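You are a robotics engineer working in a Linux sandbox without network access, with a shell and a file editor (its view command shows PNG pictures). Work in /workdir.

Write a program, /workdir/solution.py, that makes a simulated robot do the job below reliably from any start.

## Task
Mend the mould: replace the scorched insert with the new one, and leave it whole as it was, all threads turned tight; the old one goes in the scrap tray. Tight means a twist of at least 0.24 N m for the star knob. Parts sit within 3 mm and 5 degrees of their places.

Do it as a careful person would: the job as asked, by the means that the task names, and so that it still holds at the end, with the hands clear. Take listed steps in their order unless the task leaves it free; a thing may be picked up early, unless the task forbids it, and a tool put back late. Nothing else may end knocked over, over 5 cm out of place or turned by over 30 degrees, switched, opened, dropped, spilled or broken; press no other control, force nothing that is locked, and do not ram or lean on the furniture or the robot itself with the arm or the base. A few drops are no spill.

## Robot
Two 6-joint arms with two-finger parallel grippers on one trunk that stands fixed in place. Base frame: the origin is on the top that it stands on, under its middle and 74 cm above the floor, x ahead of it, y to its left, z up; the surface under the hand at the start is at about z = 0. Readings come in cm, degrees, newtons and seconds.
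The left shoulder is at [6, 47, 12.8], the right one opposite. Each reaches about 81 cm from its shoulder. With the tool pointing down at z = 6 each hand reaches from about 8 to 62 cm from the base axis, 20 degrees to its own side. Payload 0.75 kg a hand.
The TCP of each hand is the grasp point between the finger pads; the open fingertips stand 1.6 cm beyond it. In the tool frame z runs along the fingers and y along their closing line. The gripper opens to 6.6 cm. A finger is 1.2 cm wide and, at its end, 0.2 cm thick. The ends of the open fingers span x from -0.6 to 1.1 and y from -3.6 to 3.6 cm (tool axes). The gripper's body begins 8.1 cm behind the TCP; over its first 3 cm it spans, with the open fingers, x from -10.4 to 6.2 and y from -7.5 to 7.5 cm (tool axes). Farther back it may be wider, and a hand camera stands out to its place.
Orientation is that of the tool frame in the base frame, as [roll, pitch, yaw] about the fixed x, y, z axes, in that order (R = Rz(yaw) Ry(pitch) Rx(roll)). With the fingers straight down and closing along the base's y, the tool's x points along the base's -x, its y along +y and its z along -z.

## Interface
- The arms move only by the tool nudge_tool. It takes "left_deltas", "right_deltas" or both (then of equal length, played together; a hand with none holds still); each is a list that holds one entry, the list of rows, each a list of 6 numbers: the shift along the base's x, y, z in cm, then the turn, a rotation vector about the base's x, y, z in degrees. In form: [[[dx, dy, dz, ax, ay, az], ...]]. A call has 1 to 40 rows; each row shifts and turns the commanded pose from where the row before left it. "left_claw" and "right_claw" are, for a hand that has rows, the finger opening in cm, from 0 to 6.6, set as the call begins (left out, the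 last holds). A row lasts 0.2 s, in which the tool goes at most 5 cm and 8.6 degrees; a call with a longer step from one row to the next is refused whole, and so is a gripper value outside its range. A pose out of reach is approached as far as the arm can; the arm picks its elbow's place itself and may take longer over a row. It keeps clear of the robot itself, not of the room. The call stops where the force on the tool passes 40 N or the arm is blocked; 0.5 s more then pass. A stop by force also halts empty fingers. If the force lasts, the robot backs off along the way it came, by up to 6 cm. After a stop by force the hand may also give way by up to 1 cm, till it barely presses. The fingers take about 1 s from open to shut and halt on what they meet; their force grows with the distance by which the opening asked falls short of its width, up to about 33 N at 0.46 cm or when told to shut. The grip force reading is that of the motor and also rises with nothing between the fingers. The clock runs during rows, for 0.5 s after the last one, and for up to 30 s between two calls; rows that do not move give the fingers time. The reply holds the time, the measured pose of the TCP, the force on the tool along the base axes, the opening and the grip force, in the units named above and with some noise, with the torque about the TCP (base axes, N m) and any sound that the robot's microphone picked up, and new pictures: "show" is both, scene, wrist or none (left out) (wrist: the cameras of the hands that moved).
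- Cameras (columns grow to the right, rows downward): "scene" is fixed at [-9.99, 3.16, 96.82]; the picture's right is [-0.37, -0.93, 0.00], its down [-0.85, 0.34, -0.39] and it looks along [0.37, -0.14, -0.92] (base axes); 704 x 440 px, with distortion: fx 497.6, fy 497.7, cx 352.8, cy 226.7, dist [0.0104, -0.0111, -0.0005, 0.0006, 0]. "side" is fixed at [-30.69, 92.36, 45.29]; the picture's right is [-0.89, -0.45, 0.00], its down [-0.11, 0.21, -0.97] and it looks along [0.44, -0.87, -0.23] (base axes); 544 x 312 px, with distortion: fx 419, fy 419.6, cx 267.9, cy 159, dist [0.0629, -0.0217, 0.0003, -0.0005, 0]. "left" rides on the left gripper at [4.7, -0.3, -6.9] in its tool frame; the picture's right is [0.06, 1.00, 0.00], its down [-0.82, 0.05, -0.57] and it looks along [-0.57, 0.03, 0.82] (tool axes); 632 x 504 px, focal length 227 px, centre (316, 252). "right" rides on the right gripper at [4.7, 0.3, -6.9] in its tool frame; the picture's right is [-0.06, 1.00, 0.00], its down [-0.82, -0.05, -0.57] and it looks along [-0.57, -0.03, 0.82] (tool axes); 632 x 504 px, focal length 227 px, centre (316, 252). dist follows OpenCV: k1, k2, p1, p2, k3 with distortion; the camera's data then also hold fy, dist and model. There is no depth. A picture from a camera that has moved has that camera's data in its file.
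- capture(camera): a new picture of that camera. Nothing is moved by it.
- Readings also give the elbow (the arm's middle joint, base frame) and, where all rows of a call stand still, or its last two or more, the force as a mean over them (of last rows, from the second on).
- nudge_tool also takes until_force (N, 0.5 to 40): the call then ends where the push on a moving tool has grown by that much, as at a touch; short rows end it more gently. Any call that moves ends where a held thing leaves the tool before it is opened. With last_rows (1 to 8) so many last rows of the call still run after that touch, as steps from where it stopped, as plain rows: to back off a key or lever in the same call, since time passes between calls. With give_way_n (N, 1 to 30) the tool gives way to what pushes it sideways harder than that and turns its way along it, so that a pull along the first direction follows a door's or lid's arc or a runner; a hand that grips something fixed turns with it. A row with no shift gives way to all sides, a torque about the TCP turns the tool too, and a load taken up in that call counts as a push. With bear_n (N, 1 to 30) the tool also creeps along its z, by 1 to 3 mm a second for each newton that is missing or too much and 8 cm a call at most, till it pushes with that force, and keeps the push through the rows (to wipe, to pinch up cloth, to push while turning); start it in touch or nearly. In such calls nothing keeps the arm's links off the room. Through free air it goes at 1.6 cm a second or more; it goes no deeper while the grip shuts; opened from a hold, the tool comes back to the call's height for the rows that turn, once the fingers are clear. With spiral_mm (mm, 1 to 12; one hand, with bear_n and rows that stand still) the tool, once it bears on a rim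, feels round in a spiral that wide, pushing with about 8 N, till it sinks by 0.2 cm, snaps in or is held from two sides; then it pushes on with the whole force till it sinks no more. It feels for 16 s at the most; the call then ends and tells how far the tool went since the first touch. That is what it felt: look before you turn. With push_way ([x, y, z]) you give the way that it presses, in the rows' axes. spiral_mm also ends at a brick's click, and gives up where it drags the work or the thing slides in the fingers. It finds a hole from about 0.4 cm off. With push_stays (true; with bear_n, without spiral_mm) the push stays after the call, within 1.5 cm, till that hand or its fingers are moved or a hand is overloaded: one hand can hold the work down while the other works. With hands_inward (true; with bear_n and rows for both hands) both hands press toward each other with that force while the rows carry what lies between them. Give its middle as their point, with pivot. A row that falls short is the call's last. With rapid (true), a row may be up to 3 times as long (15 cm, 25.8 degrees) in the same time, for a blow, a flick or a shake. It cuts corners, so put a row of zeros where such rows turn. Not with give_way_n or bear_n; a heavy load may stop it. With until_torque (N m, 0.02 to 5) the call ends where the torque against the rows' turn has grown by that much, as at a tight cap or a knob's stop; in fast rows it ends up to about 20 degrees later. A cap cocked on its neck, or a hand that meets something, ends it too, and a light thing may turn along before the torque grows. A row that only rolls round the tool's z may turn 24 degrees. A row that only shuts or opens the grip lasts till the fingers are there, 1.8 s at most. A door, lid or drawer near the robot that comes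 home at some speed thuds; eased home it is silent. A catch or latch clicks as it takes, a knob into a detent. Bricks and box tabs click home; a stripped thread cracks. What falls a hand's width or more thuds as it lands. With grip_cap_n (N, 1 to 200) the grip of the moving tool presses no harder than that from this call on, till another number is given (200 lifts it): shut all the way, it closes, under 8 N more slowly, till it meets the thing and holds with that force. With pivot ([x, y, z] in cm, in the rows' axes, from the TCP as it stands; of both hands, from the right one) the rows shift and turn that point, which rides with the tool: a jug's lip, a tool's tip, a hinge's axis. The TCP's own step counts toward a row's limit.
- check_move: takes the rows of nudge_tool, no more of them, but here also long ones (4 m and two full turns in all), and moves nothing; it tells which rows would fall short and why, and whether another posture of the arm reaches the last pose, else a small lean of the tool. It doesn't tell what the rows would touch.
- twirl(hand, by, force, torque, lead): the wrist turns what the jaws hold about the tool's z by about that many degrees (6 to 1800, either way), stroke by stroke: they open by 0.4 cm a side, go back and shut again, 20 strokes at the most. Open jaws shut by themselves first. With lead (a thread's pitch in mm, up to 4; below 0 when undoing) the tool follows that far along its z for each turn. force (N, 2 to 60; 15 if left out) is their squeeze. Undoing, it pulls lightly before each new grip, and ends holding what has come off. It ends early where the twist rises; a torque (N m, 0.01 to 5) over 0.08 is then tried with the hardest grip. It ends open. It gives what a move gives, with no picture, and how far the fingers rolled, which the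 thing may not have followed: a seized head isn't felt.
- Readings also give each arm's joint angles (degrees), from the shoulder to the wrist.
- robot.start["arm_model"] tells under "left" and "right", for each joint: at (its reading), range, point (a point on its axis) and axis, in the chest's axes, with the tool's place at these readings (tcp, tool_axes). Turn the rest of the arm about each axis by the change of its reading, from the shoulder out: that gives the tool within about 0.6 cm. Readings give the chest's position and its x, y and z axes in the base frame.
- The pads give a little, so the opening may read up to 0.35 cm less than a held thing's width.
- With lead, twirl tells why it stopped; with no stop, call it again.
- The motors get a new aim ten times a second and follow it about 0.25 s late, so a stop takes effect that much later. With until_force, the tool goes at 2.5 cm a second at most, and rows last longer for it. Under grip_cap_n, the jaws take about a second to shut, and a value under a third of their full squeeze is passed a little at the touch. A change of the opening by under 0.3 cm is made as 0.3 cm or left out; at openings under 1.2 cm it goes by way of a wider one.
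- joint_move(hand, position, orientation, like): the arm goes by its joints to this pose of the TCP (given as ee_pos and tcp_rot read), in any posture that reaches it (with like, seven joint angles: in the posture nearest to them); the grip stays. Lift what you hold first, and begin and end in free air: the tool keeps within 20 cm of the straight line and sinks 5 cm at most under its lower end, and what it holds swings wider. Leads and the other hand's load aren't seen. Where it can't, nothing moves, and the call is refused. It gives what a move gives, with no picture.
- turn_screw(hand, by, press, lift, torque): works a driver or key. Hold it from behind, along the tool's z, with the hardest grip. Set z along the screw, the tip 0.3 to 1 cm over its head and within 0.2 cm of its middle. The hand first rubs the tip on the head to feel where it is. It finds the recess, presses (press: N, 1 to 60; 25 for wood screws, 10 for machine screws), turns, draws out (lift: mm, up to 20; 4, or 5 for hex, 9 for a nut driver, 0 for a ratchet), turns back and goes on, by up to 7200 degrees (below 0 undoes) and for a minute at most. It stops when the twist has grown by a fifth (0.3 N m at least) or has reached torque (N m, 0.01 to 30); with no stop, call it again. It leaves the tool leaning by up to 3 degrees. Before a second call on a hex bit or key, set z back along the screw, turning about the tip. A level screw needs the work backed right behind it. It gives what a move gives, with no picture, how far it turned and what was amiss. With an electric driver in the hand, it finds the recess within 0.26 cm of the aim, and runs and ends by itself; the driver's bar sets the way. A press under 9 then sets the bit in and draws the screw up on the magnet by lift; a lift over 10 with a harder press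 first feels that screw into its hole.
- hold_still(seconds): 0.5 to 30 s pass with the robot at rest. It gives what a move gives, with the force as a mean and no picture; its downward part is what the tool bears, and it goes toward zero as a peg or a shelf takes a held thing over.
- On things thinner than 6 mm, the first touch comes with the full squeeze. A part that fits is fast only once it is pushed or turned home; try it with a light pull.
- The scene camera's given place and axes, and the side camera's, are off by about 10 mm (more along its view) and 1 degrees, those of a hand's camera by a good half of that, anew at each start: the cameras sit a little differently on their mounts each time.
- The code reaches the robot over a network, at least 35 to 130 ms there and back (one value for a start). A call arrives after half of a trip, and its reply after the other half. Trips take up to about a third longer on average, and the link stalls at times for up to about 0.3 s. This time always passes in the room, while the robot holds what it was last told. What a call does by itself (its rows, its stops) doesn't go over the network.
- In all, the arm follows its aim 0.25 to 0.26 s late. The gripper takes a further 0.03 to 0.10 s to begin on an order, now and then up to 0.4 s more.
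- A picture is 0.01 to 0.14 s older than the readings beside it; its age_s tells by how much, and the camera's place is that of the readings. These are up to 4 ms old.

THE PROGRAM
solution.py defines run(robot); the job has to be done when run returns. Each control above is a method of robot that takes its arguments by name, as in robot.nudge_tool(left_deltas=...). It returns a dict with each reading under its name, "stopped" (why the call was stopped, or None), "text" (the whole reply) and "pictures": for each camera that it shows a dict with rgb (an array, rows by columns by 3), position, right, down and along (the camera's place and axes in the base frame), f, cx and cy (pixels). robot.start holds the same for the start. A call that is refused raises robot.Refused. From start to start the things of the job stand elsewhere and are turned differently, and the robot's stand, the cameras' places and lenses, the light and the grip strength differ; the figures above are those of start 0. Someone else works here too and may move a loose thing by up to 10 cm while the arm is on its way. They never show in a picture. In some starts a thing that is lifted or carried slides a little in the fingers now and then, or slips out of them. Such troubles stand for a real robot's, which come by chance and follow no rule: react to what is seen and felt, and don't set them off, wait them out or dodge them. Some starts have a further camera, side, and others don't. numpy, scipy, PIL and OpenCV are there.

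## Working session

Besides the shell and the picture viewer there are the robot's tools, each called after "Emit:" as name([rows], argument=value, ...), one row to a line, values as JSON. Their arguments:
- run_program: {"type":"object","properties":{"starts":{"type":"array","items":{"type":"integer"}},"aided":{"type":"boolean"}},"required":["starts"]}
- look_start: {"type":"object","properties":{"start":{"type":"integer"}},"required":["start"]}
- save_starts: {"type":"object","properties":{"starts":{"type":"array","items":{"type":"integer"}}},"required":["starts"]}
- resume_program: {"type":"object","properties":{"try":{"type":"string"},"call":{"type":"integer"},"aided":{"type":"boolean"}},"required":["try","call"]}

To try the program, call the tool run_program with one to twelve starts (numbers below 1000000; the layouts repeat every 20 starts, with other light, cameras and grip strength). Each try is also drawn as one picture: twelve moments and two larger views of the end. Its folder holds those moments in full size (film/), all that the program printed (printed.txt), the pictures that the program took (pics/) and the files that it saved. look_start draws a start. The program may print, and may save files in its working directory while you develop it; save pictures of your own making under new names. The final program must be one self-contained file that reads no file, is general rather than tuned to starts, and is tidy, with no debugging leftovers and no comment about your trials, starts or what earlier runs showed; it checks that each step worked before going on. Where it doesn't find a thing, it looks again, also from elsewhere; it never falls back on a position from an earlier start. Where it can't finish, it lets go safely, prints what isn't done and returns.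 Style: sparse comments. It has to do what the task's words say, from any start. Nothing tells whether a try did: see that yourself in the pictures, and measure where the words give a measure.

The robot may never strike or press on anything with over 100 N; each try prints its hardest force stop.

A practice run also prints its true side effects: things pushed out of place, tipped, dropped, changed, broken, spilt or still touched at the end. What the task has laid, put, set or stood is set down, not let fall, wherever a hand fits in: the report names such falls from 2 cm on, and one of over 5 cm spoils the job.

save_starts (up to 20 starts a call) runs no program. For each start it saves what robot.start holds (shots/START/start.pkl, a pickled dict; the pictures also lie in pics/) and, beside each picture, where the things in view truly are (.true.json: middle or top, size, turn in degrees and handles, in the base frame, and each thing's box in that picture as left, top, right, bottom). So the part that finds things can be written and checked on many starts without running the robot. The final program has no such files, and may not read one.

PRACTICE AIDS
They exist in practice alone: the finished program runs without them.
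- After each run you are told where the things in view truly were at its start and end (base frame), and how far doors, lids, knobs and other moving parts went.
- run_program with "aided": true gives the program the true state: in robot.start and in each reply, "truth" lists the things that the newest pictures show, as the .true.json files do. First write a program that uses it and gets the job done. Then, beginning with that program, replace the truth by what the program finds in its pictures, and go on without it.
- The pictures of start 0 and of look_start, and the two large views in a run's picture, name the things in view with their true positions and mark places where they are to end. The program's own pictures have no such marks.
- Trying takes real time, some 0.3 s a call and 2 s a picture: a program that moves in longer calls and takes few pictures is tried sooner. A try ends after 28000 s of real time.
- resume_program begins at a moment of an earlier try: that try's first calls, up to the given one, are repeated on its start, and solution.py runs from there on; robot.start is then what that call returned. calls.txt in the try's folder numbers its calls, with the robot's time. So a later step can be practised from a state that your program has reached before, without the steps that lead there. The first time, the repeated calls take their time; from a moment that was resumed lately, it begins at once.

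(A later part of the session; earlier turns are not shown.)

```bash
cd /workdir; sed -n 700,1150p dev/final.py
```

```text
            ease = 1 + max(0, k - 5) / 6
            if norm(miss[:2]) < across * ease and abs(miss[2]) < height * ease and norm(miss[3:]) < angle * ease:
                return True
            if k == tries or not self.go(goal) or self.resistance(-1) > 6:
                break
        self.least, self.width, self.drag = learnt
        self.relax()
        return False

    def roll(self, by, step=23.5, **options):
        """Turn the last joint alone; positive is anticlockwise from above."""
        n, axis = int(abs(by) / step) + 1, -self.command[:3, 2]
        self.command = frame(self.command[:3, 3], rot(axis * by) @ self.command[:3, :3])
        change = np.r_[0, 0, 0, 0, 0, by * self.side]
        self.aimed, self.meant = self.aimed + change, self.meant + change
        return self.send([[0.0, 0.0, 0.0] + (axis * by / n).tolist()] * n + [[0.0] * 6], **options)

    def claw(self, opening):
        self.play([], claw=opening)
        return self.opening

    def outline(self):
        """Points on the outside of the hand and of what it holds, in the tool frame."""
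        points = np.vstack([finger_points(self.opening), HAND_BODY])
        return np.vstack([points, apply(self.hold, self.held.points)]) if self.held else points


# ---------------------------------------------------------------- things

# Tests on brightness, redness and greenness, each less that of the bare table.
COLOURS = {
    'bare': lambda light, red, green: (red < 0.14) & (light > -0.8) & (light < 0.33),
    'metal': lambda light, red, green: (light > -0.45) & (red > 0.16) & (red < 0.5),
    'brass': lambda light, red, green: (green > 0.42) & (green > 0.6 * red),
    'brown': lambda light, red, green: (light < -0.4) & (red > 0.45) & (green > 0.26 * red) & (green < 0.62 * red),
    'black': lambda light, red, green: (light < -0.35) & (red > 0.08) & (red < 0.6),
    'red': lambda light, red, green: (red > 0.7) & (green < 0.26 * red),
}


def coloured(view, points, colour, blocks=()):
    return COLOURS[colour](*np.moveaxis(view.tones(points, blocks) - view.arm.bare, -1, 0))


def grid(xs, ys, z=0.0):
    return np.stack(np.meshgrid(xs, ys, [z], indexing='ij'), -1)[:, :, 0]


def level(T, z=0.0):
    return upright(T[0, 3], T[1, 3], z, yaw_of(T))


def turns(yaws, pitches, rolls, spins=(0,)):
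    return [rot([0, 0, a]) @ rot([b, 0, 0]) @ rot([0, c, 0]) @ rot([0, 0, d])
            for a in yaws for b in pitches for c in rolls for d in spins]


def all_round(width):
    return [(rot([0, 0, a])[:, 1], width) for a in range(0, 360, 30)]


class Thing:
    """A loose thing that stands on its own z = 0. While it sits on the mould, `seat` is its pose there."""
    period, weight = 180, 0.0

    def __init__(self, home=None):
        self.home, self.seat, self.pose, self.lost = home, home, None, False
        xs, ys = (np.linspace(-side / 2, side / 2, int(side / 1.4) + 2) for side in self.size[:2])
        self.footprint = grid(xs, ys).reshape(-1, 3)
        self.corners = np.vstack([prism.corners for prism in self.shape])
        self.points = np.vstack([self.footprint, self.footprint + [0, 0, self.size[2]]])

    @property
    def stands(self):
        return self.seat is None and not self.lost and tilt_of(self.pose) < 0.01 and self.pose[2, 3] == 0

    def missing(self, why):
        self.lost = True
        return Trouble(f'the {self.name} {why}')


class Mould(Thing):
    name, colour, shape, size = 'mould', 'metal', BOLSTER, (5.6, 18.4, KNOB_SEAT)


class Tray(Thing):
    name, colour, shape, size = 'scrap tray', 'red', TRAY_RIM, (11.8, 8.8, 2.8)


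class Part(Thing):
    """A thing to be gripped: squarely from above at the height `grip`, or by any of its `sides` at its `middle`.
    It lies in a `stable` or a `leaning` attitude, which its `rough` shape doesn't tell from their `twins`."""
    twins, span, play, spoilt = [np.eye(3)], 1.6, (0.5, 7), False

    def square(self, hold):
        return (abs(hold[0, 3]) < self.play[0] and tilt_of(hold) > 180 - self.play[1]
                and -0.6 < hold[2, 3] - self.grip < 0.75 and abs(wrap(yaw_of(hold), self.period)) < 31)

    def resting(self, hold):
        """Its pose on the table, at the origin, with the hand leaning to stand it as upright as it can."""
        (x, _, z), period = (hold[:3, 2], 360) if abs(hold[1, 2]) < 0.7 else (hold[:3, 0], 90)
        for lean in np.linspace(np.clip(wrap(np.degrees(np.arctan2(x, -z)), period), -47, 33), 0, 6):
            T = hand_down([0, 0, 0], 0, lean) @ hold
            T = level(T) if tilt_of(T) < 6 else T
            T = shifted(T, -np.r_[apply(T, [0, 0, self.middle])[:2], apply(T, self.corners)[:, 2].min()])
            if apply(T @ inv(hold), finger_points(3))[:, 2].min() > 0.05:
                break
        return T


class Insert(Part):
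    name, colour, shape, rough = 'new insert', 'brass', INSERT, INSERT[:1]
    size, grip, middle = (2.2, 3.0, 2.4), 2.95, 1.2
    sides = [(sign * np.eye(3)[k], width) for k, width in ((1, 3.0), (0, 2.2), (2, 2.4)) for sign in (1, -1)]
    stable = [turns(range(0, 180, 10), [pitch], [0]) for pitch in (0, 90)]
    leaning = [turns(range(0, 180, 12), pitches, (0, 22, 45, 68))
               for pitches in ((0, 22, -22), (45, -45), (68, -68, 90))]
    twins = turns([0], [0], (0, 90, 180, 270))


class Knob(Part):
    name, colour, shape, rough = 'star knob', 'black', KNOB, KNOB
    size, grip, middle = (3.0, 3.0, 2.1), 2.35, 1.5
    sides, period, play = all_round(3.1), 60, (0.18, 3)
    stable = ([turns(range(0, 60, 10), [0], [tilt]) for tilt in (0, 180)]
              + [turns(range(0, 360, 12), [0], [tilt], [30]) for tilt in (59, 90)])
    leaning = [turns(range(0, 360, 15), [0], tilts, (0, 20, 40)) for tilts in ((20, 40), (60, 80, 100), (130, 155))]
    undone, phase = 0, None


class Plate(Part):
    name, colour, shape, rough = 'top plate', 'metal', PLATE, PLATE
    size, grip, middle = (5.6, 18.4, 1.45), 3.3, 2.6
    sides, weight, span = all_round(2.7), 3.8, 6
    stable = [turns(range(0, 180, 6), [0], rolls) for rolls in ([0], (90, -90, 125, -125))]
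    leaning = [turns(range(0, 180, 9), (0, 8, -8, 16, -16), rolls) for rolls in ((0, 15, -15), (32, -32, 55, -55))]


def search(view, thing, places, blocks=(), spread=(1, 1, 0.25, 0.7, 0.7, 8)):
    """The best fit of a thing that stands on the table where it last stood, or near one of these places."""
    fits = [Fit(None) if thing.pose is None else fit_shape(view, thing.shape, level(thing.pose), spread, blocks)]
    if fits[0].match > 0.42 and fits[0].count > 50:
        return fits[0]
    step, eye = max(1.0, min(thing.size[:2]) / 2.3), view.pose[:3, 3]
    tops = places + [0, 0, thing.size[2]]
    tops = tops[coloured(view, tops, thing.colour, blocks)]
    _, first = np.unique(np.round(tops[:, :2] / step), axis=0, return_index=True)
    yaws = np.arange(0, thing.period, 8 if thing.size[1] > 5 else 12)
    poses = [upright(x, y, 0, yaw) for x, y, _ in tops[np.sort(first)[:30]] for yaw in yaws]
    for T in poses and slide_shape(view, thing.shape, poses, step * view.f / norm(tops[0] - eye) + 3, blocks)[:8]:
        fit = fit_shape(view, thing.shape, shifted(T, (T[:3, 3] - eye) * T[2, 3] / (eye[2] - T[2, 3])), spread, blocks)
        face = apply(fit.pose, thing.footprint * 0.8 + [0, 0, thing.size[2]])
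        if coloured(view, face, thing.colour, blocks).sum() > 0.25 * view.sees(face, blocks).sum():
            fits.append(fit)
    return max(fits, key=lambda fit: fit.match * np.sqrt(fit.count))


def fit_held(view, part, hold):
    """The best fit of a part between the fingers, as it sat or where it may have slid to."""
    tool, spins = view.tool, range(0, 60, 15) if part.period == 60 else [0]
    spread = [0.15, 0.05, 0.2, 0.7, 2.5, 30 if part.period == 60 and tilt_of(hold) > 170 else 1]
    spun = [tool @ hold @ upright(0, 0, 0, a) for a in spins]
    kept = best_fit(view, part.shape, tool @ hold, spread, 12, spun, about=tool)
    poses = [tool @ frame([0, 0, 1 + z], rot([0, tilt, 0])) @ frame([0, 0, -1]) @ inv(tool) @ kept.pose
             for z in (-0.3, 0.2, 0.7, 1.2) for tilt in range(-30, 31, 6)]
    offsets = np.outer(np.arange(-1, 1, 0.04), tool[:3, 0])
    starts = place_shape([view], part.shape, poses, apply(kept.pose, [0, 0, part.middle]), offsets)[:4]
    slid = max((fit_shape(view, part.shape, T, spread, about=tool) for T in starts), key=lambda fit: fit.support)
    return slid if slid.support > 1.12 * kept.support else kept


def search_lying(views, part, centre, blocks, levels):
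    """The best fit, in several pictures, of a part that lies near this point on one of these levels."""
    def judged(shape, pose):
        fit = fit_jointly(views, shape, pose, middle, blocks)
        inside = apply(fit.pose, 0.7 * part.corners + 0.3 * middle[:3, 3])
        share = np.mean([coloured(view, inside, part.colour) for view in views])
        free = distance_to(blocks, (fit.pose @ middle)[None, :3, 3] + [0, 0, 0.8]) > 0.2
        fit.match *= min(1, 0.6 + share) * free * (apply(fit.pose, part.corners)[:, 2].min() > -0.7)
        return fit

    def best_of(fits):
        return max(fits, key=lambda fit: fit.match * fit.count ** 0.25)

    def best(attitudes, z, tries):
        poses = [frame(centre * [1, 1, 0], R) @ inv(middle) for R in attitudes]
        poses = [shifted(T, [0, 0, z - apply(T, part.corners)[:, 2].min()]) for T in poses]
        for reach, keep in ((part.span, 30), (0.8, tries)):
            steps = np.linspace(-reach, reach, 31)
            offsets = np.vstack([grid(steps, steps, dz).reshape(-1, 3) for dz in (-0.8, -0.4, 0, 0.4)])
            poses = place_shape(views, part.rough, poses, (poses[0] @ middle)[:3, 3], offsets, blocks, 4)[:keep]
        pose = best_of(judged(part.rough, T) for T in poses).pose
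        return best_of(judged(part.shape, pose @ middle @ frame(R=R) @ inv(middle)) for R in part.twins)

    middle = frame([0, 0, part.middle])
    fit = best_of(best(attitudes, z, 3) for z in levels for attitudes in part.stable)
    if fit.match < 0.55:
        leaning = best_of(best(attitudes, z, 8) for z in levels for attitudes in part.leaning)
        return best_of([fit, leaning]) if leaning.match > fit.match + 0.02 else fit
    return fit


class Table:
    """How high things stand on the table. Whatever isn't known is taken to rise as steeply as a leaning card."""
    STEP, CORNER = 0.5, np.array([-4, -46])
    CELLS = grid(np.arange(-4, 66, STEP), np.arange(-46, 46, STEP))

    def __init__(self):
        self.bare = np.zeros(self.CELLS.shape[:2], bool)

    def add(self, views, known):
        self.bare |= ndimage.distance_transform_edt(self.draw(known) == 0) < 1.8 / self.STEP
        for view in views:
            self.bare |= coloured(view, self.CELLS, 'bare')
        bare = ndimage.binary_closing(np.pad(self.bare, 3, 'edge'), iterations=2)[3:-3, 3:-3]
        patches, _ = ndimage.label(ndimage.binary_opening(bare, iterations=2))
        bare = patches == np.bincount(patches[patches > 0]).argmax()
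        self.ground = np.minimum(2 * self.STEP * ndimage.distance_transform_edt(~bare), 27)

    def draw(self, known):
        heights = np.zeros(self.CELLS.shape[:2], np.float32)
        for corners in sorted((apply(T, prism.corners) for T, prism in known), key=lambda c: c[:, 2].max()):
            cells = np.round((corners[:, :2] - self.CORNER) / self.STEP).astype(np.int32)[:, ::-1]
            cv2.fillConvexPoly(heights, cv2.convexHull(np.ascontiguousarray(cells)), corners[:, 2].max())
        return heights

    def heights(self, known):
        return ndimage.maximum_filter(np.maximum(self.ground, self.draw(known)), 3)

    def at(self, values, points):
        cell = np.clip(np.round((points[..., :2] - self.CORNER) / self.STEP).astype(int), 0, np.array(values.shape) - 1)
        return values[cell[..., 0], cell[..., 1]]

    def clearance(self, heights, points):
        return (points[..., 2] - self.at(heights, points)).min(-1)


def trunk_clearance(points):
    return norm(points[..., :2], axis=-1).min(-1) - 4.0


class Grasp:
    """A pose of the hand round a part, and the tilt with which the part can then be set down."""

    def __init__(self, pose, width, tilt, cost):
        self.pose, self.width, self.tilt, self.cost = pose, width, tilt, cost


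def ways_to_grip(part, pose):
    for turn in range(0, 360, part.period):
        hand = pose @ hand_down([0, 0, part.grip], turn) @ frame([-0.06, 0, 0])
        yield Grasp(hand, part.sides[0][1], -1, -3 + 0.5 * (part.weight > 0 < turn))
    for axis, width in part.sides:
        across = pose[:3, :3] @ axis
        if abs(across[2]) < 0.6:
            down = across * across[2] - [0, 0, 1]
            down /= norm(down)
            for lean in (0, 12, -15, 24, -30, 35, -45):
                R = np.c_[np.cross(across, down), across, down] @ rot([0, lean, 0])
                for depth in (0.9, 1.4):
                    hand = frame(apply(pose, [0, 0, part.middle]) - depth * R[:, 2], R)
                    tilt = 0 if part.spoilt else 135 if axis[2] else tilt_of(part.resting(inv(hand) @ pose))
                    cost = max(tilt - 10, 0) / 25 + abs(lean) / 60 + depth / 2 + 2 * abs(across[2])
                    yield Grasp(hand, width, tilt, cost)


# ---------------------------------------------------------------- seeing

class Scene:
    """Both arms, and what is known of the things before them."""

    def __init__(self, robot):
        self.arms = [Arm(robot, 'left'), Arm(robot, 'right')]
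        self.knobs = [Knob(upright(0, y, KNOB_SEAT)) for y in STUDS]
        self.plate = Plate(upright(0, 0, PLATE_SEAT))
        self.inserts = [Insert(upright(0, y, POCKET_FLOOR, 90)) for y in POCKETS]
        self.new, self.old, self.tray, self.mould = Insert(), None, Tray(), Mould()
        self.parts = self.knobs + [self.plate] + self.inserts + [self.new]
        self.table, self.blocked = None, []

    def holder(self, thing):
        return next((arm for arm in self.arms if arm.held is thing), None)

    def arms_at(self, pose):
        """The arms that reach this place, nearest first."""
        return sorted((arm for arm in self.arms if arm.distance(pose) < 56), key=lambda arm: arm.distance(pose))

    def pose_of(self, thing):
        return thing.pose if thing.seat is None else self.mould.pose @ thing.seat

    def mould_shape(self, without=None):
        shape = BOLSTER + [prism for y in STUDS for prism in placed(STUD, upright(0, y))]
        seated = [part for part in self.parts if part.seat is not None and not part.lost and part is not without]
        for part in seated:
            if self.plate not in seated or not isinstance(part, Insert):
                shape += placed(ROUND_KNOB if part in self.knobs else part.shape, part.seat)
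        return shape if self.plate in seated else shape + RIMS

    def loose(self, without=None):
        """The bodies of all that lies about."""
        things = [thing for thing in self.parts + [self.tray] if thing.seat is None and thing.pose is not None
                  and not thing.lost and thing is not without and not self.holder(thing)]
        return [body for thing in things for body in bodies(TRAY if thing is self.tray else thing.shape, thing.pose)]

    def known(self, without=None):
        return bodies(self.mould_shape(without), self.mould.pose) + self.loose(without)

    def in_hand(self, arm):
        return bodies(arm.held.shape, arm.pose @ arm.hold) if arm.held else []

    def travel(self, arm, goal):
        """Go to a pose over whatever lies between."""
        def at(T, z, turned=None):
            return frame([T[0, 3], T[1, 3], z], (T if turned is None else turned)[:3, :3])

        for other in self.arms:
            if other is not arm:
                self.park(other)
        arm.parked = False
        here, heights, outline = arm.pose, self.table.heights(self.known()), arm.outline()
        low = min(here[2, 3], goal[2, 3])
        middle = frame(np.maximum((here[:3, 3] + goal[:3, 3]) / 2, [20, -99, 0]))
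        routes = [[], [at(here, 0, goal)], [at(goal, 0, here)], [at(middle, 0, here), at(middle, 0, goal)]]
        options = []
        for k, route in enumerate(routes):
            try:
                path = arm.path([at(T, low) for T in [here] + route + [goal]], arm.q, 1.0)
            except Trouble:
                continue
            points = np.vstack([apply(at(moved(arm.chain.forward(q)[0], arm.error), low), outline) for q in path])
            z = low + max(0, 1.2 - self.table.clearance(heights, points))
            options.append((z + 0.5 * k + 20 * max(0, 1 - trunk_clearance(points)), z, route))
        if not options:
            raise Trouble('a place is out of reach')
        _, z, route = min(options, key=lambda option: option[0])
        for _ in range(4):
            if arm.pose[2, 3] < z - 0.3:
                arm.go(at(here, z))
        over = [at(T, z) for T in route + ([goal] if goal[2, 3] < z - 0.1 else [])]
        if arm.pose[2, 3] < z - 0.7 or not arm.go(*over, goal, speed=2.0 if arm.held else 3.0):
            raise Trouble('the arm met something on its way')

    def park(self, arm):
        if not arm.parked:
            arm.parked = True
            self.travel(arm, arm.rest)
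            arm.parked = True
            arm.sync()

    def locate(self, arm, view, without=None, sure=True):
        """Learn from a picture of the mould where the hand truly is; False if the mould isn't seen there."""
        shape, guess, about = self.mould_shape(without), self.mould.pose, frame(arm.pose[:3, 3])
        blocks = self.in_hand(arm) + self.loose() + (bodies(without.shape, guess @ without.home) if without else [])
        fit = Fit(None)
        if arm.located:
            poses = [shifted(guess, way) for way in 0.5 * np.mgrid[-1:2, -1:2, -1:2].reshape(3, -1).T]
            fit = best_fit(view, shape, guess, [0.2] * 3 + [0.6] * 3, 12, poses, blocks, about)
        if fit.match < 0.3 and sure:
            poses = [guess @ upright(0, 0, 0, yaw) for yaw in range(-9, 10, 3)]
            wide = best_fit(view, shape, guess, [1, 1, 1, 4, 4, 4], 58, poses, blocks, about, 4)
            fit = max(fit, wide, key=lambda fit: fit.score)
        error = gap(arm.read, guess @ inv(fit.pose) @ arm.pose) if fit.count else arm.error
        if fit.match < 0.27 or fit.count < (40 if sure else 200):
            return False
        if arm.located and (norm((error - arm.error)[:2]) > 0.9 or abs((error - arm.error)[5]) > 2.5):
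            self.mould.pose = level(fit.pose)
            error = gap(arm.read, self.mould.pose @ inv(fit.pose) @ arm.pose)
        arm.error, arm.located = error, True
        view.place(arm.pose, arm.mount)
        return True

    def track(self, arm, without=None):
        """Look at the mould and at what the hand holds."""
        view = arm.look()
        if arm.held:
            self.inspect(arm, view)
        if not self.locate(arm, view, without):
            raise self.mould.missing('is not where it was')
        return view

    def inspect(self, arm, view):
        """Measure how the part sits between the fingers."""
        part, tool = arm.held, view.tool
        fit = fit_held(view, part, arm.hold)
        hold = inv(tool) @ fit.pose
        if fit.match > 0.2:
            arm.hold = hold

    def free_places(self, thing, around, radius):
        """Bare places of the table, nearest first."""
        places = self.table.CELLS[self.table.heights(self.known(thing)) < 1.5]
        distance = norm(places[:, :2] - around, axis=1)
        return places[np.argsort(distance)[:(distance < radius).sum()]]

    def sight(self, arm, thing, radius=13):
        """Look again at a loose thing; how far it is from where it was thought to be."""
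        view, before, blocks = arm.look(), thing.pose, self.in_hand(arm) + self.known(thing)
        if thing.stands:
            fit = search(view, thing, self.free_places(thing, before[:2, 3], radius), blocks)
        else:
            about = before @ frame([0, 0, thing.middle])
            fit = best_fit(view, thing.shape, before, [0.7] * 3 + [2] * 3, 40, None, blocks, about)
        if fit.match < 0.25:
            raise thing.missing('is not where it was')
        if thing.stands:
            turn = wrap(yaw_of(fit.pose) - yaw_of(before), thing.period)
            thing.pose = upright(*fit.pose[:2, 3], 0, yaw_of(before) + turn)
            if norm(fit.pose[:2, 3] - arm.pose[:2, 3]) < 5 and arm.pose[2, 3] < 7:
                arm.error[2] -= 0.5 * fit.pose[2, 3]
        else:
            thing.pose = fit.pose
        change = gap(before, thing.pose)
        return norm(change[:3]) + norm(change[3:]) / 25

    def look_from(self, arm, pose):
        """A picture from as near this pose as there is room; None if it is out of reach."""
        while trunk_clearance(apply(pose, arm.outline())) < 1.5:
            pose = shifted(pose, [1, np.sign(pose[1, 3]) / 2, 0])
        room = self.table.clearance(self.table.heights(self.known()), apply(pose, arm.outline()))
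        pose = shifted(pose, [0, 0, max(0, 2 - room)])
        if arm.distance(pose) > 60 or not arm.reaches(pose, 0):
            return None
        self.travel(arm, pose)
        view = arm.look()
        if not self.mould.lost:
            self.locate(arm, view, sure=False)
        return view

    def patches(self, views, part, near):
        """Points at which there is more to see than the known things account for; the likeliest first."""
        known = self.known(part)
        alike = [body for other in self.parts if type(other) is type(part) and other is not part and not other.lost
                 for body in bodies(other.shape, self.pose_of(other))]
        cells, heights = self.table.CELLS, self.table.heights(known)
        points, votes = (cells + self.table.draw(known)[..., None] * [0, 0, 1] + [0, 0, 1.1]).reshape(-1, 3), 0
        for view in views:
            behind = view.on_level(view.project(points), 0)
            odd = (self.table.at(heights, behind) == 0) & ~coloured(view, points, 'bare')
            telling = view.sees(points, known) & view.sees(behind, alike)
            votes = votes + telling * np.where(coloured(view, points, part.colour), 1, np.where(odd, 0.7, -1))
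        distance, trunk, *shoulders = (norm(cells[..., :2] - point[:2], axis=2) for point in
                                       [near, np.zeros(2)] + [arm.chain.points[0] for arm in self.arms])
        votes = votes.reshape(distance.shape) * (self.table.ground < 1.5) / len(views) ** 0.5
        votes = ndimage.gaussian_filter(votes, 1.0)
        peaks = (votes == ndimage.maximum_filter(votes, 7)) & (votes > 0.35) & (distance < 32)
        peaks &= (trunk > 6.5) & (np.minimum(*shoulders) > 14) & (np.minimum(*shoulders) < 58)
        order = np.argsort((distance / 20 - votes)[peaks])
        return list(points[peaks.ravel()][order])

    def levels(self, part, centre):
        """The heights of the known surfaces round a point."""
```

```bash
cd /workdir; sed -n 1150,1520p dev/final.py
```

```text
        """The heights of the known surfaces round a point."""
        near = norm(self.table.CELLS[..., :2] - centre[:2], axis=2) < part.span + 2
        heights = np.unique(self.table.draw(self.known(part))[near])
        return heights[np.diff(heights, prepend=-1) > 0.3]

    def examine(self, part, centre, earlier):
        """Look at a point from three sides; whether the part lies there."""
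        arm, views = min(self.arms, key=lambda arm: arm.distance(frame(centre))), []
        for choice in ((-120, -90, -60), (0, 20, -20), (120, 90, 60)):
            for turn, back in ((turn, back) for back in (3, -1) for turn in choice):
                over = hand_down(centre, arm.facing(frame(centre)) + turn)
                view = self.look_from(arm, over @ frame([back, 0, -6 - part.span]))
                if view:
                    views.append(view)
                    break
        if not views:
            return False
        earlier.extend(views)
        fit = search_lying(views, part, centre, self.known(part), self.levels(part, centre))
        if fit.match < 0.3 or fit.count < 60:
            return False
        self.place(part, fit.pose)
        self.table.add(views, self.known())
        return True

    def place(self, thing, pose):
        """Note where a thing has been found: home, on the table or lying anyhow."""
        last = pose if thing.pose is None else self.pose_of(thing)
        twins = [pose @ upright(0, 0, 0, turn) for turn in range(0, 360, thing.period)]
        pose = max(twins, key=lambda T: T[:3, 1] @ last[:3, 1])
        thing.pose, thing.seat, thing.lost = pose, None, False
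        if tilt_of(pose) < 6 and pose[2, 3] < 0.25 or not isinstance(thing, Part):
            thing.pose = level(pose)
        elif thing.home is not None:
            miss = untwist(inv(self.mould.pose @ thing.home) @ pose)
            if thing in self.knobs:
                if norm(miss[:2]) < 0.5 and miss[2] < 1.3 and tilt_of(pose) < 12:
                    thing.seat = shifted(thing.home, [0, 0, np.clip(miss[2], 0, STUD_TOP - KNOB_SEAT)])
                    thing.undone = THREAD
            elif norm(miss[:2]) < 0.4 and miss[2] < 0.45 and tilt_of(pose) < 6 and abs(wrap(miss[5], 180)) < 6:
                thing.seat = thing.home

    def find(self, thing):
        """Look for a thing from above, from one place after another."""
        near = np.array([22, 0, 0]) if thing.pose is None else self.pose_of(thing)[:3, 3]
        arms = [arm for arm in self.arms if arm.held] or self.arms
        stands = [(arm, np.array([x, y * arm.side, 28])) for arm in arms for x in (12, 21, 30) for y in (8, 22, 36)]
        stands.sort(key=lambda stand: norm(near[:2] - stand[1][:2] - [6, 0]))
        nearest = min(arms, key=lambda arm: arm.distance(frame(near)))
        first = [(nearest, np.array([near[0] - 4, near[1] + y * nearest.side, 19])) for y in (6, -2)]
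        views, tried = [], []
        self.mould.shape = self.mould_shape()
        for k, (arm, point) in enumerate(first + stands[:12]):
            view = self.look_from(arm, hand_down(point, 0))
            views += [view] * bool(view)
            if not views or k == 0:
                continue
            self.table.add(views[-2:], self.known())
            centres = []
            if thing.size[1] > 5:
                fit = search(views[-1], thing, self.free_places(thing, near[:2], 25) if thing is not self.mould else
                             grid(np.arange(8, 44), np.arange(-20, 21)).reshape(-1, 3), self.in_hand(arm))
                if fit.match > 0.35 and thing is not self.plate:
                    return self.place(thing, fit.pose)
                centres = [apply(fit.pose, [0, 0, thing.size[2]])] if fit.match > 0.35 else []
            else:
                centres = self.patches(views, thing, near)[:2]
            if isinstance(thing, Part):
                under = self.table.at(ndimage.maximum_filter(self.table.draw(self.known()), 5), near)
                for centre in centres + [np.r_[near[:2], under + thing.middle]]:
                    if all(norm(centre - other) > 1.5 for other in tried):
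                        tried.append(centre)
                        if self.examine(thing, centre, views):
                            return
        raise Trouble(f'the {thing.name} was not found')

    def check_home(self, arm, part):
        """Look whether a part sits in its place on the mould."""
        view = self.track(arm, without=part)
        home, blocks = self.mould.pose @ part.home, bodies(BOLSTER, self.mould.pose)
        fits = [fit_shape(view, part.shape, shifted(home, [0, 0, z]), [0.1, 0.1, 0.4, 2, 2, 2], blocks) for z in (0, 1)]
        fit = max(fits, key=lambda fit: fit.score)
        miss = gap(home, fit.pose)
        if fit.match < 0.25 or norm(miss[:2]) > 0.25 or miss[2] > 0.25 or norm(miss[3:]) > 4:
            raise part.missing('is not home')


# ---------------------------------------------------------------- handling

class Bench(Scene):

    def grasp_for(self, arm, part, pose, worst=180):
        """The best grasp of the part at that pose, of those that set it down tilted by `worst` at most (-1: square)."""
        known, options = [body for body in self.known(part) + bodies(part.shape, pose) if body[1].solid], []

        def room(points):
            above = self.table.clearance(self.table.ground, points)
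            return min(distance_to(known, points), above, trunk_clearance(points))

        for grasp in ways_to_grip(part, pose):
            if grasp.tilt <= worst and tilt_of(grasp.pose) > 128:
                fingers, body = finger_points(grasp.width + 1.2), np.vstack([HAND_BODY, HAND_BODY - [0, 0, 7]])
                free = min(room(apply(grasp.pose, fingers)), room(apply(grasp.pose, body)) - 0.7)
                failed = sum(norm(T[:3, 3] - pose[:3, 3]) < 4 and abs(T[:3, 1] @ grasp.pose[:3, 1]) > 0.9
                             for T in self.blocked)
                turn = abs(wrap(yaw_of(grasp.pose) + 20 * arm.side))
                grasp.cost += 15 * max(0.15 - free, 0) - min(free, 0.5) + turn / 400 + 4 * failed
                options += [grasp] * bool(free > (-0.5 if worst == 180 else 0.1))
        return next((grasp for grasp in sorted(options, key=lambda grasp: grasp.cost) if arm.reaches(grasp.pose)), None)

    def spot_for(self, arm, part, hold, here, takers, keep_free=()):
        """A roomy place near here where the hand can set the part down and a taker can go on with it, or None."""
        heights, rest = self.table.heights(self.known(part)), part.resting(hold)
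        room = self.table.STEP * ndimage.distance_transform_edt(heights + self.table.draw(keep_free) == 0)
        hand = np.vstack([finger_points(4.4)[::5], HAND_BODY])
        places, options = self.table.CELLS[::3, ::3].reshape(-1, 3), []
        near = [norm(places[:, :2] - other.chain.points[1, :2], axis=1) < 54 for other in [arm] + (takers or [arm])]
        places = places[near[0] & np.any(near[1:], 0) & (norm(places, axis=1) > 11)]
        for yaw in range(0, 360, 30):
            T = upright(0, 0, 0, yaw) @ rest
            turn = abs(wrap(yaw_of(T @ inv(hold)) - yaw_of(here)))
            least = self.table.at(room, places[:, None] + apply(T, part.points)).min(1)
            points = places[:, None] + apply(T @ inv(hold), hand)
            ok = (least > 1.2) & (self.table.clearance(heights, points) > 0) & (trunk_clearance(points) > 1)
            wanted = 4 if tilt_of(rest) < 6 else 7
            cramped = 8 * np.maximum(2.2 - least, 0) - 2.5 * np.minimum(least, wanted)
            cost = norm(places[:, :2] - here[:2, 3], axis=1) + cramped
            options += [(c + turn / (20 if part.weight else 60), shifted(T, p)) for c, p in zip(cost[ok], places[ok])]
        for _, spot in sorted(options, key=lambda option: option[0])[:400]:
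            after, worst = (level(spot), -1) if tilt_of(spot) < 30 else (spot, max(25, tilt_of(spot) - 65))
            grasps = (self.grasp_for(taker, part, after, worst) for taker in takers)
            if arm.reaches(spot @ inv(hold)) and (not takers or any(grasps)):
                return spot
        return None

    def close_in(self, arm, part, yaw):
        """Bring the open fingers round a part on the mould."""
        def grasp(rise):
            return hand_down(self.pose_of(part)[:3, 3] + [0, 0, part.grip + rise], yaw_of(self.mould.pose) + yaw)

        arm.claw(6.6)
        self.travel(arm, grasp(6.5))
        arm.sync()
        self.track(arm)
        arm.go(grasp(2.8))
        self.track(arm)
        arm.settle(grasp(2.8), 0.3, 0.4, 2)
        arm.go(grasp(0.3), claw=4.4)
        self.track(arm)
        arm.settle(grasp(0), 0.09, 0.13)

    def reach_for(self, arm, part, grasp):
        """Bring the open fingers round a loose part, looking again at each stage; False if it must be begun anew."""
        def goal(back):
            return part.pose @ relation @ frame([0, 0, -back])

        relation = inv(part.pose) @ grasp.pose
        arm.claw(6.6)
        self.travel(arm, goal(7))
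        arm.sync()
        if self.sight(arm, part) > 2.5:
            return False
        arm.settle(goal(7), 0.5, 0.8, 3)
        arm.go(goal(3), claw=grasp.width + 2)
        if self.sight(arm, part) > 1.2:
            return False
        arm.settle(goal(3), 0.25, 0.4, 2)
        arm.claw(grasp.width + 1.2)
        if not arm.go(goal(0.3), until_force=25) or norm(gap(arm.pose, goal(0.3))[:3]) > 1:
            self.blocked.append(goal(0))
        elif self.sight(arm, part) < 0.7:
            if arm.settle(goal(0), 0.08, 0.13) or norm(gap(arm.pose, goal(0))[:3]) < 0.4:
                return True
            self.blocked.append(goal(0))
        arm.go(arm.pose @ frame([0, 0, -3]))
        return False

    def grip(self, arm, part, width):
        arm.gripped = arm.claw(0)
        if abs(arm.gripped - width) > 0.4:
            raise part.missing('was not gripped')

    def take(self, arm, part):
        """From here on the gripped part moves with the hand."""
        hold = inv(arm.pose) @ self.pose_of(part)
        arm.held, arm.weight = part, part.weight
        arm.hold = shifted(hold, apply(hold, [0, 0, part.middle]) * [0, -1, 0])
        part.pose, part.seat = self.pose_of(part), None

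    def lift(self, arm):
        """Raise the held part clear of what it rests on or in."""
        points = apply(arm.pose @ arm.hold, arm.held.points)
        rise, low = 0.3 - self.table.clearance(self.table.draw(self.known()), points), arm.pose[2, 3]
        if self.foot(arm) < 0.5 or rise < 0:
            arm.go(shifted(arm.pose, [0, 0, 1.5]))
        elif not arm.feel(low + rise, firm=8, step=0.3):
            arm.feel(low - 0.5)
            raise self.release(arm).missing('sticks')

    def pick(self, part, takers):
        """Pick a part up, with one of these hands if that can be."""
        if part.seat is None:
            for _ in range(4):
                arms = [arm for arm in self.arms if arm.distance(part.pose) < 70]
                options = [(arm, self.grasp_for(arm, part, part.pose)) for arm in arms]
                options = [(arm, grasp) for arm, grasp in options if grasp]
                if not options:
                    raise part.missing('is out of reach')
                costs = [grasp.cost + 2 * (arm not in takers) + arm.distance(part.pose) / 30 for arm, grasp in options]
                arm, grasp = options[np.argmin(costs)]
                if self.reach_for(arm, part, grasp):
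                    break
            else:
                raise Trouble(f'the fingers do not get round the {part.name}')
            self.grip(arm, part, grasp.width)
        else:
            givers = self.arms_at(self.pose_of(part))
            arm = next((arm for arm in takers if arm in givers), givers[0])
            self.close_in(arm, part, 0 if part is self.plate else -90 * arm.side)
            self.grip(arm, part, part.sides[0][1])
        self.take(arm, part)
        self.lift(arm)
        self.inspect(arm, arm.look())
        return arm

    def release(self, arm, seat=None):
        part = arm.let_go()
        part.seat = seat
        arm.relax()
        arm.claw(arm.gripped + 1.3)
        arm.go(arm.pose @ frame([0, 0, -3]))
        return part

    def foot(self, arm):
        """Height of the held part's lowest point."""
        return apply(arm.pose @ arm.hold, arm.held.corners)[:, 2].min()

    def lower(self, arm, floor, step=0.2):
        """Set the held part down by feel; whether it came to rest on that level."""
        arm.feel(arm.pose[2, 3] - self.foot(arm) + floor - 0.8, step=step)
        if self.foot(arm) > floor + 0.35:
            self.inspect(arm, arm.look())
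        return self.foot(arm) < floor + 0.35

    def put(self, arm, takers, keep_free=()):
        """Set the held part on the table, as upright as the hand can."""
        part = arm.held
        choices = [(takers, keep_free), (takers, ()), ([arm], ()), ([], ())]
        spots = (self.spot_for(arm, part, arm.hold, arm.pose, *choice) for choice in choices)
        spot = next((spot for spot in spots if spot is not None), None)
        if spot is None:
            raise Trouble(f'there is no room for the {part.name}')
        hand, square = spot @ inv(arm.hold), tilt_of(spot) < 6 and tilt_of(arm.hold) > 160
        self.travel(arm, shifted(hand, [0, 0, 1.5]))
        self.inspect(arm, arm.look())
        hand = spot @ inv(arm.hold) if square else hand
        arm.settle(shifted(hand, [0, 0, 0.7]), 0.5, 0.3, 1.5)
        if not self.lower(arm, 0) and self.foot(arm) > 1.2:
            self.table.ground = np.maximum(self.table.ground, self.table.draw(bodies(part.shape, spot)))
            raise Trouble('something lies in the way')
        self.release(arm)
        if square:
            part.pose = level(part.pose)
            self.sight(arm, part, 3)
        else:
            part.lost = True
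            self.withdraw(arm)
            if not self.examine(part, apply(part.pose, [0, 0, part.middle]), []):
                self.find(part)

    def withdraw(self, arm):
        """Take the empty hand up and away from whatever it is at."""
        if 1 < arm.opening < 4:
            arm.relax()
            arm.claw(arm.opening + 1.3)
        if arm.pose[2, 3] < 13:
            arm.shift(-2 * arm.pose[:3, 2], [0, 0, max(0, 11 - arm.pose[2, 3])])
        arm.claw(6.6)
        arm.sync()

    def fetch(self, part, takers):
        """Get a part squarely into one of these hands, by way of the table if need be."""
        for _ in range(6):
            arm = self.holder(part) or self.pick(part, takers)
            if arm in takers and (part.spoilt or part.square(arm.hold)):
                return arm
            self.put(arm, takers)
        raise Trouble(f'the {part.name} cannot be gripped squarely')

    def set_aside(self, part, takers, keep_free=()):
        """See that a part stands on the table where one of these hands can take it again."""
        for _ in range(6):
            self.put(self.holder(part) or self.pick(part, takers), takers, keep_free)
            if self.stands_ready(part, takers):
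                return
        raise Trouble(f'the {part.name} cannot be stood up')

    def stands_ready(self, part, takers):
        return not self.holder(part) and part.stands and any(self.grasp_for(arm, part, part.pose, -1) for arm in takers)

    def recover(self):
        """Free the hands, and find whatever has gone missing."""
        for arm in self.arms:
            if arm.held:
                self.lift(arm)
            elif not arm.parked:
                self.withdraw(arm)
        if self.table:
            if self.mould.lost:
                self.find(self.mould)
            for arm in self.arms:
                if arm.held:
                    self.put(arm, [arm])
            for thing in self.parts + [self.tray]:
                if thing.lost:
                    self.find(thing)


# ---------------------------------------------------------------- the job

class Job(Bench):

    def calibrate(self, arm):
        """Find how the hand's camera sits, and the colour it gives the table."""
        arm.sync()
        arm.go(hand_down([22, 33 * arm.side, 22], 0), hand_down([14, 28 * arm.side, 12], -40 * arm.side))
        views = []
        for opening in (5.2, 6.6):
            arm.claw(opening)
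            views.insert(0, arm.look())
        arm.mount, match = fit_mount(views, arm.mount)
        arm.go(arm.rest)
        if match < 0.25:
            raise Trouble('the fingers are not seen clearly')

    def survey(self):
        """Find the mould, the tray, the new insert and the free table."""
        for arm in self.arms:
            self.calibrate(arm)
        self.mould.shape, self.mould.pose, self.table = self.mould_shape(), None, None
        views, seen = [], []
        places = grid(np.arange(8, 44), np.arange(-20, 21)).reshape(-1, 3)
        for arm in self.arms:
            own, arm.located = [], False
            for pair in (((30, 12), (13, 12)), ((22, 3), (22, 22))):
                for x, y in pair:
                    arm.go(hand_down([x, y * arm.side, 30], 0), speed=3)
                    own.append(arm.look())
                arm.bare = np.nanmedian(own[1].tones(grid(np.arange(4, 24), np.arange(-30, 31))), (0, 1))
                fits = [(search(view, self.mould, places, spread=(1, 1, 1, 4, 4, 4)), view) for view in own[-2:]]
                fit, view = max(fits, key=lambda pair: pair[0].match * pair[0].count)
                if fit.match > 0.3:
                    seen.append((view, fit.pose @ upright(0, 0, 0, 180 * round(yaw_of(fit.pose) / 180))))
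                    break
            views += own
            arm.go(arm.rest, speed=3)
        if not seen:
            raise Trouble('the mould was not found')
        middles = [view.tool[:3, 3] - level(T)[:3, :3] @ apply(inv(T), view.tool[:3, 3]) for view, T in seen]
        self.mould.pose = upright(*np.mean(middles, 0)[:2], 0, np.mean([yaw_of(T) for _, T in seen]))
        for view, T in seen:
            view.arm.error = gap(view.read, self.mould.pose @ inv(T) @ view.tool)
        self.anchor()
        self.map_table(views)

    def anchor(self):
        """Turn and shift the mould's pose so that both hands' travels over it agree with their readings."""
        travels, last = [], []
        for arm in self.arms:
            marks = []
            for y in (12, 3):
```

```bash
cd /workdir; sed -n 1520,1870p dev/final.py
```

```text
            for y in (12, 3):
                arm.go(hand_down(self.mould.pose[:3, 3] + [-1, y * arm.side, 16], 0), speed=3)
                if not self.locate(arm, arm.look()):
                    raise Trouble('the mould was not found')
                marks.append([complex(*arm.read[:2, 3]), complex(*arm.pose[:2, 3])])
            read, true = np.diff(marks, axis=0)[0]
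            travels.append(read / true)
            last.append(arm.read)
            arm.go(arm.rest, speed=3)
            arm.parked = True
        turned = self.mould.pose @ upright(0, 0, 0, np.angle(sum(travels), deg=True))
        for arm, read in zip(self.arms, last):
            arm.error = gap(read, turned @ inv(self.mould.pose) @ moved(read, arm.error))
        shift = np.r_[np.mean([arm.error[:2] for arm in self.arms], 0), 0]
        self.mould.pose = shifted(turned, -shift)
        for arm in self.arms:
            arm.error[:3] -= shift

    def map_table(self, views):
        for view in views:
            view.place(moved(view.read, view.arm.error), view.arm.mount)
            about = frame(view.tool[:3, 3])
            fit = best_fit(view, self.mould.shape, self.mould.pose, [0.3] * 3 + [1.2] * 3, 15, about=about)
            if fit.match > 0.35 and fit.count > 200:
                view.place(self.mould.pose @ inv(fit.pose) @ view.tool, view.arm.mount)
        self.table = Table()
        self.table.add(views, self.known())
        places = self.table.CELLS[(self.table.ground < 11) & (self.table.draw(self.known()) == 0)]
        for thing in (self.tray, self.new):
            fit = max((search(view, thing, places) for view in views), key=lambda fit: fit.match * np.sqrt(fit.count))
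            thing.pose, thing.lost = (level(fit.pose), False) if fit.match > 0.3 else (None, True)
        self.table.add([], self.known())
        for thing in (self.tray, self.new):
            if thing.lost:
                self.find(thing)

    def room_for_plate(self):
        """The hand that is to take the plate off, and the room that it will need on the table."""
        arms, hold = self.arms_at(self.mould.pose), inv(hand_down([0, 0, self.plate.grip], 0))
        options = [(arm, self.spot_for(arm, self.plate, hold, self.mould.pose, [arm])) for arm in arms]
        options = [(arm, spot) for arm, spot in options if spot is not None]
        if not options:
            return arms[0], []
        costs = [norm(gap(self.mould.pose, spot)[:2]) + arm.distance(self.mould.pose) / 2 for arm, spot in options]
        arm, spot = options[np.argmin(costs)]
        return arm, bodies(PLATE[:1], spot)

    def wind(self, arm, to):
        """Roll the open hand until its last joint stands at this angle."""
        arm.roll(to - arm.q[5] * arm.side)

    def follow(self, arm, knob):
        """Centre the open fingers on a knob again, if they have drifted."""
        def goal():
            return hand_down(self.pose_of(knob)[:3, 3] + [0, 0, knob.grip], yaw_of(arm.pose))

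        miss = gap(arm.pose, goal())
        if norm(miss[:2]) > 0.25 or abs(miss[2]) > 0.35:
            self.wind(arm, yaw_of(self.mould.pose) - arm.facing(arm.pose))
            self.track(arm)
            arm.settle(goal(), 0.09, 0.13)

    def stroke(self, arm, knob, by, **options):
        """Grip a knob and turn it; False if it resisted."""
        self.follow(arm, knob)
        self.wind(arm, 150 * np.sign(by) - by)
        self.grip(arm, knob, knob.sides[0][1])
        done = arm.roll(by, **options)
        self.turned(knob, by)
        return done

    def turned(self, knob, by):
        knob.undone = max(knob.undone + by, 0)
        knob.seat = shifted(knob.home, [0, 0, min(knob.undone, THREAD) / 360 * PITCH])

    def unscrew(self, knob):
        """Turn a knob until a light pull lifts it off."""
        arm = self.arms_at(self.pose_of(knob))[0]
        self.close_in(arm, knob, 0)
        for k in range(16):
            self.stroke(arm, knob, 300 if k and knob.undone < THREAD else 180)
            if knob.undone > THREAD + 60:
                before = arm.pose
                if arm.feel(before[2, 3] + 0.7, firm=5.5):
                    knob.seat = shifted(knob.seat, arm.pose[:3, 3] - before[:3, 3])
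                    self.take(arm, knob)
                    self.inspect(arm, arm.look())
                    return
                arm.relax()
            arm.claw(4.4)
        raise Trouble('a star knob does not come off')

    def undo(self, knob):
        takers, keep_free = self.arms_at(self.mould.pose @ knob.home), self.room_for_plate()[1]
        if knob.seat is not None:
            self.unscrew(knob)
        if not self.stands_ready(knob, takers):
            self.set_aside(knob, takers, keep_free)

    def open_mould(self):
        takers = self.arms_at(self.mould.pose) if self.plate.seat is None else [self.room_for_plate()[0]]
        if not self.stands_ready(self.plate, takers):
            self.set_aside(self.plate, takers)

    def find_scorched(self):
        arm = min(self.arms, key=lambda arm: arm.distance(self.tray.pose) + arm.distance(self.mould.pose))
        face = np.array([[x, y, 2.4] for x in (-0.8, 0.8) for y in (-1.2, -0.4, 0.4, 1.2)])
        arm.claw(6.6)
        for x, y in ((0, 2), (-3, 6), (1, 4)):
            self.travel(arm, hand_down(self.mould.pose[:3, 3] + [x, y * arm.side, 13], yaw_of(self.mould.pose)))
            view = self.track(arm)
            tones = [view.tones(apply(self.pose_of(insert), face)) for insert in self.inserts]
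            shine = np.median(np.array(tones) @ [0.5, 0, 1], axis=1)
            if np.median(shine) - shine.min() > 0.4:
                self.old = self.inserts[shine.argmin()]
                self.old.name, self.old.colour, self.old.spoilt = 'scorched insert', 'brown', True
                self.new.home = self.old.home
                return
        raise Trouble('no insert looks scorched')

    def scrapped(self):
        if self.old.seat is not None or self.old.lost or self.holder(self.old):
            return False
        middle = apply(inv(self.tray.pose) @ self.old.pose, [0, 0, self.old.middle])
        return (abs(middle) < [4.9, 3.4, 2.3]).all()

    def scrap(self):
        if self.scrapped():
            return
        arm = self.fetch(self.old, self.arms_at(self.tray.pose))
        rest = self.old.resting(arm.hold) if tilt_of(arm.hold) > 160 else hand_down([0, 0, 3], 0) @ arm.hold
        rest = shifted(rest, [0, 0, TRAY_FLOOR - apply(rest, self.old.corners)[:, 2].min()])

        def goal(z, turn):
            return self.tray.pose @ upright(0, 0, z, turn) @ rest @ inv(arm.hold)

        def cost(turn):
            points = apply(goal(0, turn), HAND_BODY)
            room = min(self.table.clearance(self.table.heights(self.known()), points), trunk_clearance(points), 1.5)
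            roll = abs(wrap(yaw_of(goal(0, turn)) - yaw_of(arm.pose)))
            return roll / 400 - room + 99 * (not arm.reaches(goal(0, turn)))

        for _ in range(4):
            turn = min((90, 270, 0, 180), key=lambda turn: cost(turn) + (turn % 180 == 0) / 3)
            self.travel(arm, goal(4.2, turn))
            if self.sight(arm, self.tray) < 1.5:
                break
        else:
            raise Trouble('the scrap tray does not stay in one place')
        self.inspect(arm, arm.look())
        arm.go(goal(4.2, turn), goal(1.2, turn))
        if self.sight(arm, self.tray) > 1.5 or not self.lower(arm, TRAY_FLOOR) and self.foot(arm) > 1.5:
            raise Trouble('the scorched insert does not get into the tray')
        self.release(arm)
        self.withdraw(arm)
        self.sight(arm, self.tray)
        self.sight(arm, self.old)
        if not self.scrapped():
            raise self.old.missing('is not in the tray')

    def hover(self, arm, heights, yaw):
        """Bring the held part over its home, looking again at each of these heights."""
        part = arm.held

        def goal(z):
            return self.mould.pose @ upright(*part.home[:2, 3], z, yaw) @ inv(arm.hold)

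        for z in heights:
            if z > STUD_TOP + 1:
                self.travel(arm, goal(z))
                arm.sync()
            else:
                arm.settle(goal(z), 0.15, 0.2, 1.5)
            self.track(arm)
            if not part.square(arm.hold):
                raise Trouble(f'the {part.name} has slid in the fingers')
        arm.settle(goal(heights[-1]), 0.05, 0.15)

    def fit_new(self):
        if self.new.seat is not None:
            return
        arm = self.fetch(self.new, self.arms_at(self.mould.pose @ self.new.home))
        yaw = -90 * arm.side + 180 * round(yaw_of(arm.hold) / 180)
        self.hover(arm, (7.5, 4.5, 3.0), yaw)
        for k in range(4):
            if self.lower(arm, POCKET_FLOOR):
                break
            if k and self.foot(arm) < POCKET_RIM + 0.3:
                arm.seek()
                if self.foot(arm) < POCKET_FLOOR + 0.35:
                    break
            self.raise_to(arm, 3.0)
            self.hover(arm, (3.0,), yaw)
        else:
            raise Trouble('the new insert does not go into its pocket')
        self.release(arm, self.new.home)
        arm.claw(6.6)
        self.check_home(arm, self.new)

    def raise_to(self, arm, height):
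        arm.feel(arm.pose[2, 3] - self.foot(arm) + max(height, self.foot(arm) + 0.2), firm=8)

    def close_mould(self):
        if self.plate.seat is not None:
            return
        arm = self.fetch(self.plate, self.arms_at(self.mould.pose))
        self.hover(arm, (7.6, 6.5), 0)
        for _ in range(4):
            if self.lower(arm, PLATE_SEAT):
                break
            height = 5.3 if self.foot(arm) < 5.6 else 6.5
            self.raise_to(arm, height)
            self.hover(arm, (height,), 0)
        if self.foot(arm) > 5.6:
            raise Trouble('the top plate does not go over its studs')
        self.release(arm, self.plate.home)
        arm.go(shifted(arm.pose, [0, 0, 3]), claw=6.6)
        self.check_home(arm, self.plate)

    def run_on(self, knob):
        """Start a knob on its stud and turn it down to half a turn short of the plate."""
        if knob.seat is not None:
            if knob.undone < 360:
                return
            self.unscrew(knob)
        stud = self.mould.pose @ knob.home
        arm = self.fetch(knob, self.arms_at(stud))
        for turn in (40, 90, 140):
            yaw = arm.facing(stud) + turn - yaw_of(stud) + yaw_of(hand_down([0, 0, 0], 0) @ arm.hold)
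            self.hover(arm, (7.6, 6.6), yaw)
            self.lower(arm, STUD_TOP, step=0.12)
            arm.roll(-180, until_torque=0.25)
            if not arm.feel(arm.pose[2, 3] + 0.5, firm=5.5):
                break
        else:
            raise Trouble('a star knob does not catch on its thread')
        arm.let_go()
        knob.undone, knob.phase = THREAD, None
        self.turned(knob, -180)
        arm.relax()
        arm.claw(4.4)
        while knob.undone > 180:
            if not self.stroke(arm, knob, -300, until_torque=0.25):
                raise knob.missing('runs stiffly')
            arm.claw(4.4)

    def tighten(self, knob, torque, back=0):
        """Turn a knob in small steps until it resists with this torque; how far it went."""
        arm = self.arms_at(self.pose_of(knob))[0]
        if norm(arm.pose[:3, 3] - self.pose_of(knob)[:3, 3] - [0, 0, knob.grip]) > 1:
            self.close_in(arm, knob, 0)
        total = 0
        for _ in range(6):
            self.follow(arm, knob)
            # Gripped anew as it was let go, the knob isn't wrenched by the closing fingers.
            self.wind(arm, 4 + (150 if knob.phase is None else wrap(knob.phase - 60, 180) + 60))
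            arm.roll(-4)
            friction = -arm.twist
            self.grip(arm, knob, knob.sides[0][1])
            while arm.q[5] * arm.side > -160 and -arm.twist < friction + torque:
                step = 10 if -arm.twist < friction + 0.07 and torque < 0.2 else 4
                arm.roll(-step)
                total += step
            tight = -arm.twist >= friction + torque
            arm.roll(back * tight - arm.twist * 15)
            knob.phase = arm.q[5] * arm.side
            arm.claw(4.4)
            if tight:
                self.turned(knob, -THREAD)
                return total
        raise Trouble('a star knob does not come tight')

    def fasten(self):
        """Draw both knobs down in turn, so that the plate stays flat."""
        first, second = self.knobs
        if any(knob.seat is None or knob.undone > 360 for knob in self.knobs):
            for knob in self.knobs:
                self.run_on(knob)
        if second.phase is None:
            self.tighten(second, 0.15, back=60)
            self.tighten(first, 0.15)
        self.tighten(second, 0.4)
        for k, knob in enumerate([first, second] * 3):
            if self.tighten(knob, 0.4) <= 24 and k:
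                return
        raise Trouble('the star knobs do not stay tight')

    def clear_hands(self):
        for arm in self.arms:
            if arm.held:
                try:
                    self.put(arm, [arm])
                except Trouble:
                    if arm.held:
                        self.lower(arm, 0)
                        self.release(arm)
            if not arm.parked:
                self.withdraw(arm)
                if self.table:
                    self.park(arm)

    def steps(self):
        first, second = self.knobs
        return [('find the parts', self.survey),
                ('take off the first star knob', lambda: self.undo(first)),
                ('take off the second star knob', lambda: self.undo(second)),
                ('lift off the top plate', self.open_mould),
                ('tell the scorched insert', self.find_scorched),
                ('put it in the scrap tray', self.scrap),
                ('fit the new insert', self.fit_new),
                ('put the top plate back', self.close_mould),
                ('run on the first star knob', lambda: self.run_on(first)),
                ('run on the second star knob', lambda: self.run_on(second)),
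                ('tighten both', self.fasten),
                ('clear the hands', self.clear_hands)]

    def attempt(self, step):
        """Do a step, recovering and beginning it again after each trouble; the last trouble if it can't be done."""
        for k in range(7):
            try:
                if k:
                    self.recover()
                return step()
            except Exception as trouble:
                last = trouble
        return last


def run(robot):
    job = Job(robot)
    steps = job.steps()
    for k, (_, step) in enumerate(steps):
        trouble = job.attempt(step)
        if trouble:
            print(f'Stopped because {trouble}. Not done: ' + ', '.join(what for what, _ in steps[k:]) + '.')
            for thing in job.parts + [job.tray, job.mould]:
                thing.lost = False
            job.attempt(job.clear_hands)
            return
    print('The mould is mended, and the scorched insert lies in the scrap tray.')
```

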